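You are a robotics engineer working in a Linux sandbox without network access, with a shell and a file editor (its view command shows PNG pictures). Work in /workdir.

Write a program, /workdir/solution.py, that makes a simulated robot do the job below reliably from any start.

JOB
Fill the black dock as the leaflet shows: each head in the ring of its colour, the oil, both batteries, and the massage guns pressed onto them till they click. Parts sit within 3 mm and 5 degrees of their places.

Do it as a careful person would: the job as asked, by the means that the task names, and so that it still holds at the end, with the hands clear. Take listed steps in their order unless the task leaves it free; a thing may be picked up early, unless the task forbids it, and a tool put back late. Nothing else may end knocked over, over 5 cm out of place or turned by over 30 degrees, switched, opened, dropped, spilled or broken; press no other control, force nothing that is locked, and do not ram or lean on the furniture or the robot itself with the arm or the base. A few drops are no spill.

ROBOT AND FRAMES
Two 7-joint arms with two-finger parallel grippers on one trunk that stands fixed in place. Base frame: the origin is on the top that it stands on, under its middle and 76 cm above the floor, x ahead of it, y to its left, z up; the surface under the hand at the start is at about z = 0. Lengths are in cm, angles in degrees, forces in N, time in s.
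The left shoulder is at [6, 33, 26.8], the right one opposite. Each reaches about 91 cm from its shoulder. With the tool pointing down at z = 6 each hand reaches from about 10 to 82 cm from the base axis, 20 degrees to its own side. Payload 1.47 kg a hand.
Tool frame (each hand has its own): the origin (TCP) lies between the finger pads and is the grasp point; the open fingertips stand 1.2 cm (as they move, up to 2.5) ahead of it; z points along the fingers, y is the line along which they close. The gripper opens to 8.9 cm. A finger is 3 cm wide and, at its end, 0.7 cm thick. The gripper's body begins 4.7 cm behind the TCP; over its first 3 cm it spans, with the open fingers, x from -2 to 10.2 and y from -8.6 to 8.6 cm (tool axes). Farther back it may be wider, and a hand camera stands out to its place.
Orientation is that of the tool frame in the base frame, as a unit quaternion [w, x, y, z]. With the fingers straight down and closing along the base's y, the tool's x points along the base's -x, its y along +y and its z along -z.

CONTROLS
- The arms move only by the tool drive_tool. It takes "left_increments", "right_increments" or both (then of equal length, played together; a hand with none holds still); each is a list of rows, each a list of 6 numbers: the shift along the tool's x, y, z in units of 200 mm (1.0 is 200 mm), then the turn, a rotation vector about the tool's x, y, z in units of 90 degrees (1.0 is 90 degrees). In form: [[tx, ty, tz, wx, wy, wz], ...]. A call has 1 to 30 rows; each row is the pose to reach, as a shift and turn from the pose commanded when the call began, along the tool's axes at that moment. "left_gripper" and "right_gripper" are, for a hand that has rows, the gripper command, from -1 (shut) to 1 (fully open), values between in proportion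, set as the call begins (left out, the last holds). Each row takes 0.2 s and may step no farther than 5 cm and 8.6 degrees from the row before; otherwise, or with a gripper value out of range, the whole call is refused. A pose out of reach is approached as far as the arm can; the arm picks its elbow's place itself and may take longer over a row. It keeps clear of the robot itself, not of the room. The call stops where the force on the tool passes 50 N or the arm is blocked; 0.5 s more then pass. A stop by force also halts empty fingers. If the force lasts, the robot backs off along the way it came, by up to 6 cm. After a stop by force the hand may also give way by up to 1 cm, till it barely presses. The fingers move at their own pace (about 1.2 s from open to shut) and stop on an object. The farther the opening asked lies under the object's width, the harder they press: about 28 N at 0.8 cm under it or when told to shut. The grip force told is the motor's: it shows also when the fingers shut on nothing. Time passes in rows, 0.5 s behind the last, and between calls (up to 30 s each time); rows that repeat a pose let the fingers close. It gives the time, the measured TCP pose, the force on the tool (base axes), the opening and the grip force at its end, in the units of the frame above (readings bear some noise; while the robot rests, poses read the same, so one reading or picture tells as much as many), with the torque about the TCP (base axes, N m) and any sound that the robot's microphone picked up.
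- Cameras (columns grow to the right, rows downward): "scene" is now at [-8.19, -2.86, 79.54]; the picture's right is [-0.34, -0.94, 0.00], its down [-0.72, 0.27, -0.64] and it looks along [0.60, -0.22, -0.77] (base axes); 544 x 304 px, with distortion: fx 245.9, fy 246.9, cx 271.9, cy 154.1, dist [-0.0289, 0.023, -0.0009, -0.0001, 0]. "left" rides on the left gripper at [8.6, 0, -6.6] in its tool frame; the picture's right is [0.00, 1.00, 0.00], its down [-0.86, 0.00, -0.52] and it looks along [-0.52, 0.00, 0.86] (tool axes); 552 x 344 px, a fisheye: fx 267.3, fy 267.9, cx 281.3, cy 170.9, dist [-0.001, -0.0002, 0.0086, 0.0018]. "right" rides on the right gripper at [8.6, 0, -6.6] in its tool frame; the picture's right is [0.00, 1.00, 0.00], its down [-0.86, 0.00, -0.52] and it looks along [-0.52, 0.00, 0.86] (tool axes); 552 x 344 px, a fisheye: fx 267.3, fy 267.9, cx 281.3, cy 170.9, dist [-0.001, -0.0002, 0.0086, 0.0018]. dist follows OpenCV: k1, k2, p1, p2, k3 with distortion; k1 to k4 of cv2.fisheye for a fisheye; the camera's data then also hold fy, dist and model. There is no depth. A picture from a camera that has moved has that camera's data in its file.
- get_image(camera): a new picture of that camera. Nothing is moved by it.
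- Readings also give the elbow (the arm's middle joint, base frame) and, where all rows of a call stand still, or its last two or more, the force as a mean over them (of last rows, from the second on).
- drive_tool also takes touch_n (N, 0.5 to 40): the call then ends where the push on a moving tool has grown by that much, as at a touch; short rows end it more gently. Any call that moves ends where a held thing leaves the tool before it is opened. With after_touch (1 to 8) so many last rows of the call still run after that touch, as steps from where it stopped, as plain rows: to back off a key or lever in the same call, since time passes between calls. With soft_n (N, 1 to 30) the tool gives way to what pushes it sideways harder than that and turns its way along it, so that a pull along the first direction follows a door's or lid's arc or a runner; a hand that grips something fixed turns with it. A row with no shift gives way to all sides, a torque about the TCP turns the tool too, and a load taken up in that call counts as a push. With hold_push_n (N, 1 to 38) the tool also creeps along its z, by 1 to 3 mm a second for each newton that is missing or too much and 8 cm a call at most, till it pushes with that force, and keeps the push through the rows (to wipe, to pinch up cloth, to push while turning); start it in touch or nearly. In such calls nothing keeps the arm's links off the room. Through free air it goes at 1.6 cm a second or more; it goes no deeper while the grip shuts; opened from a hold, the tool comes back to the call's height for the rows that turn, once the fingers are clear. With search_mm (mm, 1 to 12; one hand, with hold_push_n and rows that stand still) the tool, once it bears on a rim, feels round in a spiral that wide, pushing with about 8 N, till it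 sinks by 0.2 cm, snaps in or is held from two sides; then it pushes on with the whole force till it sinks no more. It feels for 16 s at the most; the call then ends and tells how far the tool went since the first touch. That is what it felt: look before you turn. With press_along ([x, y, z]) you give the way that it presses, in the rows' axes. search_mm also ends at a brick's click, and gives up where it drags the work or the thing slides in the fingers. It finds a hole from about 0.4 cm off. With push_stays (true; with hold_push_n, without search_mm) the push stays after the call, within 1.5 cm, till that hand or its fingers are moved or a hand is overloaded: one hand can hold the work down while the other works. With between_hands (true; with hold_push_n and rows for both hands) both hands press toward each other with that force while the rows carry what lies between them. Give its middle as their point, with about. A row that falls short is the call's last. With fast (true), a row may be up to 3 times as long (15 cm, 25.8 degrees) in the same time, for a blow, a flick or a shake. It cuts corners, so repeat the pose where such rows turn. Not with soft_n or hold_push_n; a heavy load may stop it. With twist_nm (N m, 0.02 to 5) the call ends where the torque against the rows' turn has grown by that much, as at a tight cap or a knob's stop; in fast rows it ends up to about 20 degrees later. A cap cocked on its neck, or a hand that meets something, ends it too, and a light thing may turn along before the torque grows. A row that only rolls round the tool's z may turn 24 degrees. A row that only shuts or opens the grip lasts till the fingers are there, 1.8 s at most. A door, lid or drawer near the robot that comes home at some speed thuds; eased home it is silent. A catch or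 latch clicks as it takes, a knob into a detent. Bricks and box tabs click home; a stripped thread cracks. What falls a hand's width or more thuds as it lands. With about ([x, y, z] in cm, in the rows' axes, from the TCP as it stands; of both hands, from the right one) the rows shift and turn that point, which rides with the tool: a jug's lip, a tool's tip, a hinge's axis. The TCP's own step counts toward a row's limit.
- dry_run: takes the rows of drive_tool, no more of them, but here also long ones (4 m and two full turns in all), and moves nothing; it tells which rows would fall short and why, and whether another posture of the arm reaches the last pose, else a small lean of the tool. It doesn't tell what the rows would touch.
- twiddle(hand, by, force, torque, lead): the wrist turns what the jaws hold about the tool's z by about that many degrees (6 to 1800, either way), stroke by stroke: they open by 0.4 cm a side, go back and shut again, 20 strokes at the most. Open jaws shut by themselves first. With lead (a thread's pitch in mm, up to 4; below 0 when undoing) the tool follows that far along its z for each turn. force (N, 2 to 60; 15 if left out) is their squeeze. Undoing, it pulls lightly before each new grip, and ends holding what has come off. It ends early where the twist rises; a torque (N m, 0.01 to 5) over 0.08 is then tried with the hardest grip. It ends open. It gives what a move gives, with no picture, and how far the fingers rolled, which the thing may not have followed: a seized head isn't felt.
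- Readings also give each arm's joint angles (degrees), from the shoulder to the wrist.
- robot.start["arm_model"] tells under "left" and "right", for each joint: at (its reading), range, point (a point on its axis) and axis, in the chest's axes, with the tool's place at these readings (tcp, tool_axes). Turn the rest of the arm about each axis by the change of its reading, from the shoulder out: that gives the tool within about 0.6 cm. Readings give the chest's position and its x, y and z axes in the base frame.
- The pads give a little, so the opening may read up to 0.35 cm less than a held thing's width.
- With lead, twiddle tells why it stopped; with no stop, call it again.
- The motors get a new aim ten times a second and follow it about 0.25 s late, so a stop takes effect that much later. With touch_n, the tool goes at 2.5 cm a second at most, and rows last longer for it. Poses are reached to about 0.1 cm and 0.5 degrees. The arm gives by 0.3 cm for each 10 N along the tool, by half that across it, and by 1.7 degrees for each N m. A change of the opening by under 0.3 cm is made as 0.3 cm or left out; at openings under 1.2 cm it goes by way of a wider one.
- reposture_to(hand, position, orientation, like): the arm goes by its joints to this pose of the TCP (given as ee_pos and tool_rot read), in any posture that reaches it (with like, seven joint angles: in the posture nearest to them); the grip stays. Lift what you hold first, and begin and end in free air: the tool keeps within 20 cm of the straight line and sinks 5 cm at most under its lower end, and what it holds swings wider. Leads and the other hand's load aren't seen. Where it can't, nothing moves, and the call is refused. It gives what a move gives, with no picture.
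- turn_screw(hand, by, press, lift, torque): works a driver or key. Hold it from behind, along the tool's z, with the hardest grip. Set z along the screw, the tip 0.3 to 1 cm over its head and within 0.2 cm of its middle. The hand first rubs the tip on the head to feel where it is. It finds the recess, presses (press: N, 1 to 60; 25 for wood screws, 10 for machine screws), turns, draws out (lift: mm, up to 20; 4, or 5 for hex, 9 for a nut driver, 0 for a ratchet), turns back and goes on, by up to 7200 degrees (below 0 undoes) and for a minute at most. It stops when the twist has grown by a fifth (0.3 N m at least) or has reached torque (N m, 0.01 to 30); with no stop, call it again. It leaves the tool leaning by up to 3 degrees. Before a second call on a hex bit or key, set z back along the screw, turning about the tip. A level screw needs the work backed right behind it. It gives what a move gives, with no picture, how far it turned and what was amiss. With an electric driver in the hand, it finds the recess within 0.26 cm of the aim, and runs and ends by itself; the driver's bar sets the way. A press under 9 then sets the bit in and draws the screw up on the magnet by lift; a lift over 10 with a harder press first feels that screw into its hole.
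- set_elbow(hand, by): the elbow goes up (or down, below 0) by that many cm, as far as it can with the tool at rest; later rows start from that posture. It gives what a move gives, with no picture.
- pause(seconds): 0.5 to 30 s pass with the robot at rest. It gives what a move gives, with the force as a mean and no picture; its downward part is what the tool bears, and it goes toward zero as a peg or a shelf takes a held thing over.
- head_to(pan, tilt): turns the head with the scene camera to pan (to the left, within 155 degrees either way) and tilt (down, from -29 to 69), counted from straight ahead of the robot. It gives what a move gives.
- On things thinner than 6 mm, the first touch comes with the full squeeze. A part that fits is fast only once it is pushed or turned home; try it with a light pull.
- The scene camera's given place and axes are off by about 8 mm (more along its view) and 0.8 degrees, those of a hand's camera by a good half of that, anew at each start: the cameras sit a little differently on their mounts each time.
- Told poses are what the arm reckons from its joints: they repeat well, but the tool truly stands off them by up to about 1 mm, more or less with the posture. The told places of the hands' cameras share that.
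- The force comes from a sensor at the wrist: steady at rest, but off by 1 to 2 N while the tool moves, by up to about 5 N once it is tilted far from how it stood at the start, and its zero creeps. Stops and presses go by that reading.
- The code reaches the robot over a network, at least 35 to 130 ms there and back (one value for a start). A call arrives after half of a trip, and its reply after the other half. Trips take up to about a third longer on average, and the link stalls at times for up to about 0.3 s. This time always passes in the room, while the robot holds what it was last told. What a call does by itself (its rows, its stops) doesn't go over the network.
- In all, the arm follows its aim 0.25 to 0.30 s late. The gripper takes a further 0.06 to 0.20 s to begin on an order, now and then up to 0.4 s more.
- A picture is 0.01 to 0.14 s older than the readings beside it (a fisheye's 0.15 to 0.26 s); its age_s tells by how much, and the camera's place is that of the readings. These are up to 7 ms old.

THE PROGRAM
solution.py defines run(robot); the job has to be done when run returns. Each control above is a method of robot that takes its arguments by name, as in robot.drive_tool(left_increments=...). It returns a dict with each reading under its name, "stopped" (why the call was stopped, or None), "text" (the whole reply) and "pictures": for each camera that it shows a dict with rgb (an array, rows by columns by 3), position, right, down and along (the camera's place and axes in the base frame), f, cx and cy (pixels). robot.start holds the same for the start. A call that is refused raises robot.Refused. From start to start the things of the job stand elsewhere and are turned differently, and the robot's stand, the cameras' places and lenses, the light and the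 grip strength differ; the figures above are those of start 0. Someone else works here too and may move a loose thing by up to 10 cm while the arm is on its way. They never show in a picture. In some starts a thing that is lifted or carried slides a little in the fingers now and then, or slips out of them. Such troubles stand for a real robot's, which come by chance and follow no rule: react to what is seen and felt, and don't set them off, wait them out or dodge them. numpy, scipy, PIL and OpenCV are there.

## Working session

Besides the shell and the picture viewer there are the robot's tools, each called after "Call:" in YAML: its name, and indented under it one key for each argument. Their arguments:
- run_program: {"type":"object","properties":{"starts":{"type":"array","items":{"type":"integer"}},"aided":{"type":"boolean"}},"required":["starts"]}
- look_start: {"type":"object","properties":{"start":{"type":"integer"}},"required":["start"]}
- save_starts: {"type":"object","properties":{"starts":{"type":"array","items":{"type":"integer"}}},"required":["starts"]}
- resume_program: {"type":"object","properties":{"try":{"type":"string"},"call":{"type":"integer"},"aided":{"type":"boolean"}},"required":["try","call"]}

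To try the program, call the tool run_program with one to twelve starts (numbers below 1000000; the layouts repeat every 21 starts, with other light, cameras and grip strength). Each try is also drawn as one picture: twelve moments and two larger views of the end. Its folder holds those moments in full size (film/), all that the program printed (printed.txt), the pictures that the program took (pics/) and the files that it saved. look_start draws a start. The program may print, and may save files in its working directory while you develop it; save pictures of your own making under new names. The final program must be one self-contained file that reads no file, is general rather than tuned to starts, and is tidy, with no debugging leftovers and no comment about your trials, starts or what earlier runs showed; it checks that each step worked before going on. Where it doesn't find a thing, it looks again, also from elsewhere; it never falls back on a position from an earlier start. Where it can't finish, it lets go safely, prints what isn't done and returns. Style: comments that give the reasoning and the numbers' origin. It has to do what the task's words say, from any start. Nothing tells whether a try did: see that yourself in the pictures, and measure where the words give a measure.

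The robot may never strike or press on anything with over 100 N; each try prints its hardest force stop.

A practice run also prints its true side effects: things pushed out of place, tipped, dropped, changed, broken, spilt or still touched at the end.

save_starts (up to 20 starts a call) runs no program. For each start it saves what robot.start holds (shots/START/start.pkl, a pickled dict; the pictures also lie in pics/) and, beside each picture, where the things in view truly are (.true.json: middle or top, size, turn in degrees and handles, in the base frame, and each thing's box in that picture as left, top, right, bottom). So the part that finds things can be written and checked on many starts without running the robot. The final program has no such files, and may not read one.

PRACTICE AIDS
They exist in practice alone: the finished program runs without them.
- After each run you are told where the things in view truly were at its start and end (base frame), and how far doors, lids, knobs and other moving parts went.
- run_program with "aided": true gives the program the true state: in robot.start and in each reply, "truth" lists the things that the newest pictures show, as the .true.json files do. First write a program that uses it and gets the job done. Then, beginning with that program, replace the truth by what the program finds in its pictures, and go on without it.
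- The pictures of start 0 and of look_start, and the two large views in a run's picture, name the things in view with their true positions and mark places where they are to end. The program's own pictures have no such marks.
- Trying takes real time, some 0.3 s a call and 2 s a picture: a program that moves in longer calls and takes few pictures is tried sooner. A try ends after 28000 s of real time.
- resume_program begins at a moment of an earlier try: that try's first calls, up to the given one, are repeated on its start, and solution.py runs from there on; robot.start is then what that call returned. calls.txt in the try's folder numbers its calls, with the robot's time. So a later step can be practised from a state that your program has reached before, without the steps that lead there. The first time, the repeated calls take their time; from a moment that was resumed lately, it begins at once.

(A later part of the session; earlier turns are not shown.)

```bash
cd /workdir; sed -n 125,200p runs/021_start56/log.txt | cut -c1-260; grep -B6 -A4 SEARCH runs/021_start60/log.txt runs/021_start62/log.txt | cut -c1-330
```

```text
[c185 t434 r548] take r battery [55.6 16.8  5.9] y-90 l15 c1.60 q[ 12.  11.  11. 120.  -1.  48. -64.]
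[c188 t440 r553]  check [44] battery 0.87/1 d0.01 a0.3 err[ 0.03  0.03 -0.09] y0 t0/0
[c190 t445 r557]  feel left -0.02 F [ 0.   0.8 -0.6] off [-0.04  0.06 -0.01]
[c194 t451 r564]  hold 45 battery ['0.86', '0.86', '0.94', '0.85', '0.94'] d [ 0.01  0.02 -0.01] rot [-0. -0.  0.] w3.99 err[-0.    0.06 -0.03] y1 t0/0
[c194 t451 r564] put r 
[c197 t459 r575]  hold 46 battery ['0.89', '0.89', '0.89', '0.89', '0.89'] d [ 0.02 -0.01 -0.03] rot [-0. -0.  0.] w3.99 err[ 0.04  0.01 -0.02] y0 t0/0
[c197 t459 r575]  check [46] dock 0.90/1 d0.03 a0.0 err[ 0.1  -0.03  0.02] y0 t0/0 | wedge 0.93/1 d0.04 a0.1  | fork 0.96/1 d0.04 a0.2  | flat 0.98/1 d0.02 a0.7  | ball 0.98/1 d0.07 a0.1  | oil 1.00/1 d0.13 a0.2 
[c197 t459 r575] lower r battery [ 50.7 -28.6   6.3] y-94 l15 c0.81 q[  -8.    6.    8.  132.   21.   43. -101.]
[c199 t467 r586]    drive_tool STOP stopped in row 30 (right hand): the force on the tool changed by as much as was asked; the commanded pose now lies on the row's line, as far along as the tool got HEARD None F [ 0.   1.8 -0.2] w 3.99 [ 50.73 -28.65   6.36]
[c199 t467 r586]  feel left 0.86 F [ 0.   1.8 -0.2] off [ 0.03 -0.01  0.86]
[c203 t471 r590]  check [47] wedge 0.89/1 d0.04 a0.0  | fork 0.95/1 d0.04 a0.3  | flat 0.98/1 d0.06 a0.2  | ball 1.00/1 d0.07 a0.2  | oil 0.88/1 d0.07 a0.6  | battery 0.88/1 d0.07 a0.2 err[ 0.06  0.02 -0.09] y0 t0/0
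[c203 t471 r590] fetch r gun
[c203 t471 r591] take r gun [58.7  3.4  4.7] y-119 l25 c0.15 q[ -10.    4.    7.  131.   20.   48. -102.]
[c206 t478 r596]  check [48] gun 0.95/1 d0.13 a2.3 err[-0.    0.09  0.19] y-9 t87/85 | tray 0.92/1 d0.33 a0.1 
[c208 t483 r599]  feel left 0.04 F [-0.1  1.2 -0.6] off [-0.01 -0.04  0.03]
[c210 t487 r603]    drive_tool STOP stopped in row 7 (right hand): the held thing left the tool; the commanded pose is now the measured one HEARD None F [-0.2  1.3 -0.8] w 0.36 [58.78  3.3   7.97]
Looking again: stopped in row 7 (right hand): the held thing left the tool; the commanded pose is now the measured one
[c210 t487 r603] recover r 
[c214 t494 r609] survey r 
[c224 t516 r629]  search [49, 50, 51] [58.  1.  3.] not:  hunches []
      found gun 0.87 [58.26  1.58  2.59] yaw 58 tilt 85 err[-0.04  0.08 -0.01] y-1 t85/85 
[c224 t516 r630]  check [49, 50, 51] tray 0.87/3 d0.08 a0.0 err[-0.05 -0.14 -0.05] y0 t0/0 | cushion 0.90/2 d0.06 a0.2 err[ 0.02 -0.   -0.09] y0 t0/0 | bullet 0.97/3 d0.04 a0.1 err[-0.01 -0.05  0.01] y0 t0/0 | battery 0.82/3 d0.04 a0.1 err[ 0.02 -0.06 -0.12] y
[c224 t516 r630] fetch r gun
[c224 t516 r631] take r gun [59.6  4.7  4.2] y-121 l5 c0.14 q[ 21.  34.  22.  75.  -9.  71. -71.]
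[c227 t526 r639]  check [52] tray 0.75/1 d0.28 a0.0  | bullet 1.00/1 d0.07 a0.0  | battery 0.86/1 d0.04 a0.0  | gun 0.92/1 d0.25 a1.6 err[0.06 0.19 0.19] y-1 t86/85
[c227 t526 r639] fetch r gun
[c227 t526 r640] take r gun [59.1  3.8  4.8] y-122 l26 c0.15 q[ 31.  51.   9.  60.  -9.  75. -19.]
[c230 t532 r645]  check [53] tray 0.84/1 d0.12 a0.2  | gun 0.90/1 d0.15 a1.1 err[-0.02  0.06  0.22] y-10 t87/85
[c232 t537 r648]  feel left -0.00 F [-0.1  1.3 -0.5] off [0.04 0.01 0.01]
[c236 t543 r658]  hold 54 gun ['0.85', '0.85', '0.85', '0.89', '0.85'] d [-0.01  0.04 -0.17] rot [ 0. -0. -0.] w3.99 err[-0.01  0.02  0.34] y-12 t87/85
[c236 t543 r658] put r 
[c239 t550 r672]  hold 55 gun ['0.82', '0.29', '0.79', '0.79', '0.15'] d [ 0.08 -0.03  0.05] rot [-0. -0.  0.] w3.99 err[ 0.02  0.29 -0.03] y-1 t0/2
[c239 t550 r672]  check [55] dock 0.67/1 d0.28 a0.1 err[-0.01  0.23  0.02] y0 t0/0 | cushion 0.63/1 d0.24 a0.2  | wedge 0.83/1 d0.32 a2.8  | fork 0.84/1 d0.30 a1.3  | bullet 1.00/1 d0.32 a0.2  | battery 0.86/1 d0.19 a0.3 err[ 0.02  0.13 -0.13] y-0 t0/0
[c239 t550 r672] lower r gun [ 51.7 -11.    9.8] y-94 l60 c0.64 q[ 45.  48.  -2.  74. -37. 106. -38.]
[c241 t558 r688]    drive_tool STOP stopped in row 28 (right hand): the force on the tool changed by as much as was asked; the commanded pose now lies on the row's line, as far along as the tool got HEARD None F [-0.4  1.5 -4.5] w 3.99 [ 51.71 -10.94   9.97]
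[c241 t558 r688]  feel left 0.96 F [-0.4  1.5 -4.5] off [-0.01  0.11  0.96]
[c245 t562 r694]  check [56] dock 0.43/1 d0.10 a0.1 err[0.02 0.33 0.02] y0 t0/0 | cushion 0.47/1 d0.12 a0.2  | wedge 0.88/1 d0.16 a0.7  | fork 0.73/1 d0.14 a1.3  | bullet 0.98/1 d0.15 a0.1  | gun 0.91/1 d0.07 a1.9 err[-0.02  0.33 -0.19] y1 t0/0
[c245 t562 r694] press r 9
[c246 t564 r695] go_home r 
[c248 t570 r700] calibrate l 
[c255 t582 r711]  mount [ 0.28  0.38 -0.61] [ 0.   -0.13 -0.27] ['0.34', '0.38', '0.81', '0.77'] err[0.01 0.32 0.02] y0 t0/0
Looking again: no way to press a gun
[c255 t582 r711] recover l 
[c258 t587 r715]    elbow [  6.  45.  38.  71.   6.  50. -12.] [ 25.  40.   8.  70.  32.  54. -24.]
[c258 t587 r715] press l 9
[c262 t595 r723]  check [59] cushion 0.86/1 d0.29 a0.1  | wedge 0.75/1 d0.25 a0.2  | bullet 0.76/1 d0.21 a0.1  | flat 0.94/1 d0.18 a0.2  | oil 0.90/1 d0.28 a0.2  | gun 0.88/1 d0.31 a0.6 err[0.04 0.26 0.13] y-0 t0/0
[c264 t602 r730]    drive_tool STOP stopped in row 24 (left hand): the force on the tool changed by as much as was asked; the commanded pose now lies on the row's line, as far along as the tool got HEARD None F [-0.4  0.1  0.2] w 0.0 [ 51.66 -13.07  19.96]
[c264 t602 r730]  feel left 0.74 F [-0.4  0.1  0.2] off [ 0.03 -0.08  0.74]
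[c265 t604 r732]    press F [-0.9  0.2  3.1] [ 51.7  -13.09  19.95]
[c266 t605 r734]    press F [-1.2  0.5  6.1] [ 51.68 -13.09  19.94]
[c267 t606 r736]    press F [-1.1  0.4  9.5] [ 51.67 -13.1   19.93]
[c268 t607 r738]    press F [-1.4  0.5 12.6] [ 51.67 -13.14  19.91]
[c269 t608 r741]    press F [-1.1  0.2 15.9] [ 51.78 -13.13  19.88]
[c270 t610 r743]    press F [-0.7 -0.3 18.4] [ 51.62 -13.03  19.9 ]
[c271 t611 r745]    drive_tool STOP None HEARD snap F [-2.3  1.4 21.3] w 0.0 [ 51.67 -13.09  19.82]
[c271 t611 r745]    press F [-2.3  1.4 21.3] [ 51.67 -13.09  19.82]
[c272 t614 r750]    press F [-0.3  0.  -0.6] [ 51.42 -12.88  22.88]
[c273 t616 r752] fetch l gun
[c273 t616 r752] go_home l 
[c275 t620 r756] fetch r gun
[c275 t620 r756] take r gun [ 58.1 -50.2   8.7] y-90 l15 c1.60 q[-20.  -6.   0. 102.   0.  84. -20.]
[c279 t629 r764]  check [60] gun 0.92/1 d0.07 a0.2 err[ 0.03 -0.03 -0.05] y0 t0/0 | tray 0.92/1 d0.47 a0.7 
[c281 t634 r768]  feel left 0.00 F [-0.4  0.8 -0.8] off [-0.    0.02 -0.  ]
[c285 t641 r778]  hold 61 gun ['0.32', '0.61', '0.46', '0.34', '0.83'] d [ 0.15 -0.22  0.35] rot [ 4.8 -0.4 -1.3] w4.91 err[0.09 0.03 0.02] y0 t5/5
[c285 t641 r778] put r 
[c288 t648 r790]  hold 62 gun ['0.87', '0.87', '0.42', '0.65', '0.16'] d [ 0.01 -0.07  0.04] rot [0. 0. 0.] w4.91 err[ 0.04 -0.02 -0.05] y-0 t0/0
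[c288 t648 r790]  check [62] cushion 0.85/1 d0.24 a0.2  | wedge 0.76/1 d0.19 a0.3  | fork 1.00/1 d0.26 a0.2  | oil 0.88/1 d0.33 a0.7  | battery 0.90/1 d0.41 a0.1 err[ 0.08  0.06 -0.13] y0 t0/0 | gun 0.90/1 d0.32 a0.8 
[c288 t648 r790] lower r gun [ 50.6 -28.3  15. ] y176 l15 c1.40 q[  2.  10.   6. 109.  -3.  76.  14.]
[c290 t656 r802]    drive_tool STOP stopped in row 29 (right hand): the force on the tool changed by as much as was asked; the commanded pose now lies on the row's line, as far along as the tool got HEARD None F [-0.2  0.6 -3.2] w 4.91 [ 50.62 -28.27  15.12]
[c290 t656 r802]  feel left 0.91 F [-0.2  0.6 -3.2] off [0.04 0.01 0.91]
[c294 t661 r808]  check [63] cushion 0.82/1 d0.05 a0.3  | wedge 0.94/1 d0.11 a0.1  | fork 0.95/1 d0.02 a0.1  | oil 0.82/1 d0.10 a0.0  | gun 0.87/1 d0.12 a0.7  | gun 0.87/1 d0.15 a0.7 err[ 0.09  0.01 -0.01] y-0 t0/0
[c294 t661 r808] press r 10
[c298 t670 r819]  check [64] cushion 0.78/1 d0.05 a0.0  | fork 0.85/1 d0.07 a0.3  | flat 0.73/1 d0.09 a0.1  | ball 0.95/1 d0.13 a0.1  | gun 0.92/1 d0.21 a0.5 err[ 0.01 -0.05  0.03] y-0 t0/0
[c300 t676 r827]    drive_tool STOP stopped in row 22 (right hand): the force on the tool changed by as much as was asked; the commanded pose now lies on the row's line, as far along as the tool got HEARD None F [-0.6  1.   0.1] w 0.0 [ 50.75 -28.24  19.96]
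[c300 t676 r827]  feel left 0.74 F [-0.6  1.   0.1] off [0.   0.03 0.74]
[c301 t678 r831]    press F [-1.4  1.   4.5] [ 50.81 -28.26  19.97]
runs/021_start60/log.txt-[c112 t271 r317] put r 
runs/021_start60/log.txt-[c115 t275 r323]  hold 29 wedge ['0.60', '0.60', '0.21', '0.41', '0.36'] d [-0.01  0.02  0.01] rot [ 0. -0. -0.] w4.15 err[-0.03 -0.3  -0.54] y-0 t0/1
runs/021_start60/log.txt-[c115 t275 r323]  check [29] dock 0.85/1 d0.00 a0.0 err[-0.02  0.07  0.02] y-0 t0/0 | oil 0.82/1 d0.02 a0.2  | cushion 0.87/1 d0.08 a0.5 
runs/021_start60/log.txt-[c115 t275 r323] lower r wedge [ 57.9 -21.4   6.8] y-95 l0 c0.87 q[  9.  20.   4. 112.  -1.  48. -71.]
runs/021_start60/log.txt-[c117 t282 r331]    drive_tool STOP stopped in row 21 (right hand): the force on the tool changed by as much as was asked; the commanded pose now lies on the row's line, as far along as the tool got HEARD None F [ 0.5 -0.8  0.5] w 4.15 [ 57.9  -21.52   8.2 ]
runs/021_start60/log.txt-[c117 t282 r331]  feel left 2.16 F [ 0.5 -0.8  0.5] off [ 0.05 -0.14  2.16]
runs/021_start60/log.txt:[c118 t286 r336]    SEARCH time: 285.7 left_ee_pos: [44.98, 39.98, 35.95] left_tool_rot: [0.0, 1.0, -0.001, 0.001] left_wrist_force: [-0.2, 0.0, 0.1] left_mean force: [-0.12, -0.08, 0.12] left_wrist_torque: [0.0, -0.02, 0.0] left_width: 8.87 left_finger_force: 0.1 left_joint angles: [-9.0, -15.7, -1.0, 1
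runs/021_start60/log.txt-[c118 t286 r336]    drive_tool STOP stopped in row 3 (right hand): it sank and bears again, or is held from two sides; the commanded pose is now the measured one HEARD None F [ 0.3 -0.2  0.7] w 4.15 [ 57.88 -21.65   6.36]
runs/021_start60/log.txt-[c122 t290 r340]  check [30] dock 0.83/1 d0.02 a0.0 err[-0.02  0.09  0.02] y-0 t0/0 | oil 0.87/1 d0.03 a1.6  | cushion 0.88/1 d0.10 a0.1  | wedge 0.93/1 d0.11 a0.1 err[0.04 0.12 0.01] y-0 t0/0
runs/021_start60/log.txt-[c122 t290 r340] fetch r fork
runs/021_start60/log.txt-[c122 t290 r341] take r fork [65.6  7.3  6.5] y-177 l15 c1.31 q[  8.  17.   5. 111.  -1.  51. -72.]
--
runs/021_start62/log.txt-[c92 t257 r307] put r 
runs/021_start62/log.txt-[c95 t261 r312]  hold 25 cushion ['0.53', '0.53', '0.46', '0.51', '0.16'] d [-0.07 -0.04  0.13] rot [-0. -0. -0.] w3.43 err[ 0.1  -0.04 -0.08] y0 t0/8
runs/021_start62/log.txt-[c95 t261 r312]  check [25] dock 0.84/1 d0.02 a0.0 err[-0.09 -0.01  0.02] y1 t0/0 | oil 0.81/1 d0.02 a0.3  | bullet 0.92/1 d0.04 a1.6 
runs/021_start62/log.txt-[c95 t261 r313] lower r cushion [ 59.7 -28.5   6.9] y-171 l8 c0.87 q[ -4.  17.   8. 119.   1.  37.  -6.]
runs/021_start62/log.txt-[c97 t267 r319]    drive_tool STOP stopped in row 17 (right hand): the force on the tool changed by as much as was asked; the commanded pose now lies on the row's line, as far along as the tool got HEARD None F [ 0.6 -0.6  0.5] w 3.43 [ 59.78 -28.49   8.78]
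runs/021_start62/log.txt-[c97 t267 r319]  feel left 2.73 F [ 0.6 -0.6  0.5] off [ 0.05 -0.01  2.73]
runs/021_start62/log.txt:[c98 t273 r327]    SEARCH time: 272.9 left_ee_pos: [45.02, 39.96, 36.01] left_tool_rot: [0.0, 1.0, -0.002, -0.003] left_wrist_force: [0.1, -0.4, 1.0] left_mean force: [0.09, -0.42, 1.01] left_wrist_torque: [0.06, 0.02, 0.01] left_width: 8.89 left_finger_force: 0.0 left_joint angles: [-7.7, -15.4, -2.0, 1
runs/021_start62/log.txt-[c98 t273 r327]    drive_tool STOP stopped in row 3 (right hand): it sank and bears again, or is held from two sides; the commanded pose is now the measured one HEARD None F [ 0.6 -0.1 -0.9] w 3.43 [ 59.95 -28.49   7.28]
runs/021_start62/log.txt-[c102 t277 r333]  check [26] dock 0.82/1 d0.07 a0.2 err[-0.04  0.04  0.02] y0 t0/0 | oil 0.84/1 d0.07 a0.7  | bullet 0.90/1 d0.05 a0.5  | cushion 0.89/1 d0.07 a0.1 err[-0.01 -0.01  0.01] y-0 t0/0
runs/021_start62/log.txt-[c102 t277 r333] fetch r wedge
runs/021_start62/log.txt-[c102 t277 r334] take r wedge [ 66.7 -57.8   6. ] y178 l0 c1.60 q[ -4.  12.   8. 119.   2.  40.  -7.]
```

```bash
cd /workdir; cp -r src /tmp/src_021; awk 'length>100{print FILENAME":"FNR": "length}' src/*.py | wc -l; awk 'length>100{print FILENAME":"FNR": "length": "$0}' src/*.py; cat tools/ed.py; python -m pyflakes --version; python -m pycodestyle --version
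```

```text
42
src/b_shapes.py:108: 106:                       block('', (-0.7, 0.7), (-0.8, 0.8), (7.2, 7.22))], 'teal', 180, [(X, 90), (Y, 90)]),
src/b_shapes.py:145: 102:     """The floor, a peg for a gun, three sockets for heads on the side far from the robot, the rim."""
src/b_shapes.py:156: 102:     """A board that leans back on a strut. It is told by how its foot stands out against the table."""
src/b_shapes.py:166: 113: SHAPES['leaflet'] = Shape(leaflet_solids(), 'paper', spacing=1.0, yaws=range(50, 131, 5))     # it faces the work
src/c_arm.py:156: 104:             least = min(least, self.things[owner].distance(points[distance < 1][owners == owner]).min())
src/c_arm.py:162: 101:         return (np.min([distance, centres[:, 2], centres[:, 0] - BACK], axis=0) - SPHERE_RADII).min()
src/c_arm.py:209: 102:         """Has the load left the pads? While it is held, the opening varies by a millimetre or two."""
src/c_arm.py:258: 109:         self.drive([self.tool] * 3, hold_push_n=force, search_mm=4, press_along=(-self.tool[2, :3]).tolist())
src/c_arm.py:274: 103:             self.drive(glide(self.tool, shifted(self.tool, Z * max(position[2] - self.tool[2, 3], 0))),
src/c_arm.py:289: 105:         return np.where(np.linalg.norm(wrists, axis=1) < 69, leans ** 2 / 30 + twists ** 2 / 400, np.inf)
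src/d_vision.py:21: 104: MATCH = {colour: np.array([looks.get(label, 0) for label in LABELS]) for colour, looks in LOOKS.items()}
src/d_vision.py:52: 104:         return rgb * (LIT_WOOD * np.exp([0, *wood_tint]) / np.percentile(sample, 80)).astype(np.float32)
src/d_vision.py:142: 104:         covered = cv2.resize(covered.astype(np.uint8), (width, height), interpolation=cv2.INTER_NEAREST)
src/d_vision.py:161: 101:             starts = solid.corners[cv2.convexHull(flat.astype(np.float32), returnPoints=False)[:, 0]]
src/d_vision.py:271: 103:                     slope[:, -6:] = -np.c_[normals @ axes, np.cross(points - view.eye, normals) @ axes]
src/d_vision.py:282: 102:             change = np.linalg.solve(trust @ slopes + stiffness, trust @ offsets - stiffness @ errors)
src/d_vision.py:413: 101:     axes, between_pads = np.c_[level, closing, np.cross(level, closing)], apply(inverse(arm.hold), Z)
src/e_world.py:58: 107:         return cKDTree(np.vstack([thing.points[::4] * (1, 1, 0) for thing in self.things] + [np.zeros(3)]))
src/e_world.py:73: 103:                 if battery.kind == 'battery' and thing.kind == 'gun' and not self.battery_under(thing):
src/e_world.py:82: 102:         """Is it in a place of its own, within the job's 0.3 cm and 5 degrees and the error of seeing?
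src/e_world.py:87: 103:         misfits = [misfit(part, self.dock.pose @ place) for kind, place in PLACES if kind == part.kind]
src/e_world.py:92: 106:         self.things = [other for other in self.things if other is not thing and other not in thing.riders]
src/e_world.py:99: 103:             return abs(thing.pose[2, 3]) < 1.5 and np.mean(floor_under(points, self.things) > 0) < 0.05
src/e_world.py:142: 102:                     score, best = max([(score, best), *self.trials(thing, rests, views, unexplained)],
src/e_world.py:147: 115:                     thing.false_alarms += np.linalg.norm(thing.centre - apply(last_seen, thing.shape.centre)) < 0.5
src/e_world.py:149: 111:                     off_parts = [view.without([thing] + thing.riders, ('slate', 'tray')) for view in off_parts]
src/e_world.py:188: 101:         fit([Belief(self.dock, (0.1, 0.1, 1e-3), (1e-3, 1e-3, 0.3))], [view], self.things, (4, 3, 2))
src/f_plan.py:192: 102:     cost = (np.interp(to_part, (4, 8, 108), (60, 0, 50)) + to_dock / 2 + 6 * np.maximum(11 - space, 0)
src/g_job.py:61: 106:         return Rooms(Room(things, points), Room([thing for thing in things if thing is not part], points))
src/g_job.py:161: 103:         return [thing for thing in self.world.lost if thing not in (self.arm.load, self.world.leaflet)]
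src/g_job.py:217: 104:             return Goals(poses, [0] * len(poses), DOCK_LEANS['lying' if self.was_lying else 'standing'])
src/g_job.py:225: 102:         wanted = [other for other in self.world.loose_parts if other.kind == self.wanted != part.kind]
src/g_job.py:235: 111:         return ['dock'] * (part.kind == self.wanted and self.misses < 2) + ['stand'] + ['lay'] * self.was_lying
src/g_job.py:238: 103:         """The arm, station and way by which to take a part, if need be as though another were gone."""
src/g_job.py:243: 109:                 plan = way_to_take(arm, part, self.goals(arm, part, how, room), room, self.failed, most_cost)
src/g_job.py:253: 101:                        key=lambda part: abs(part.centre[1] - SHOULDERS['right'][1]) - 10 * part.tilt)
src/g_job.py:254: 105:         gaps = {other: parts[0].distance(other.points).min() for other in loose if other is not parts[0]}
src/g_job.py:257: 107:         for candidates, most_cost in ((parts[:1], EASY), (in_the_way, EASY), (parts + neighbours, np.inf)):
src/g_job.py:291: 101:             plan = way_to_put(arm, part, arm.hold, arm.width, self.goals(arm, part, how, room), room)
src/g_job.py:333: 118:             return world.place(index) @ pose(Z * (SHAPES['gun'].height + fingertip(0) + height)) @ turn(Z, yaw) @ DOWN
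src/g_job.py:337: 108:         yaw = next((yaw for yaw in (0, 180, 30, 210, -30, 150) if self.go_to_any([over_gun(4, yaw)])), None)
src/g_job.py:420: 107:     print('Not done: ' + ', '.join(undone) if undone else 'The dock is filled and both guns have clicked.')
class Ed:
    def __init__(e,p): e.p='/workdir/src/'+p; e.s=open(e.p).read()
    def rep(e,a,b):
        assert e.s.count(a)==1,(e.s.count(a),a)
        e.s=e.s.replace(a,b); open(e.p,'w').write(e.s); return e
    def between(e,a,b,new):
        i=e.s.index(a); j=e.s.index(b,i) if b else len(e.s)
        e.s=e.s[:i]+new+e.s[j:]; open(e.p,'w').write(e.s); return e
python3.13: No module named pyflakes
python3.13: No module named pycodestyle
```

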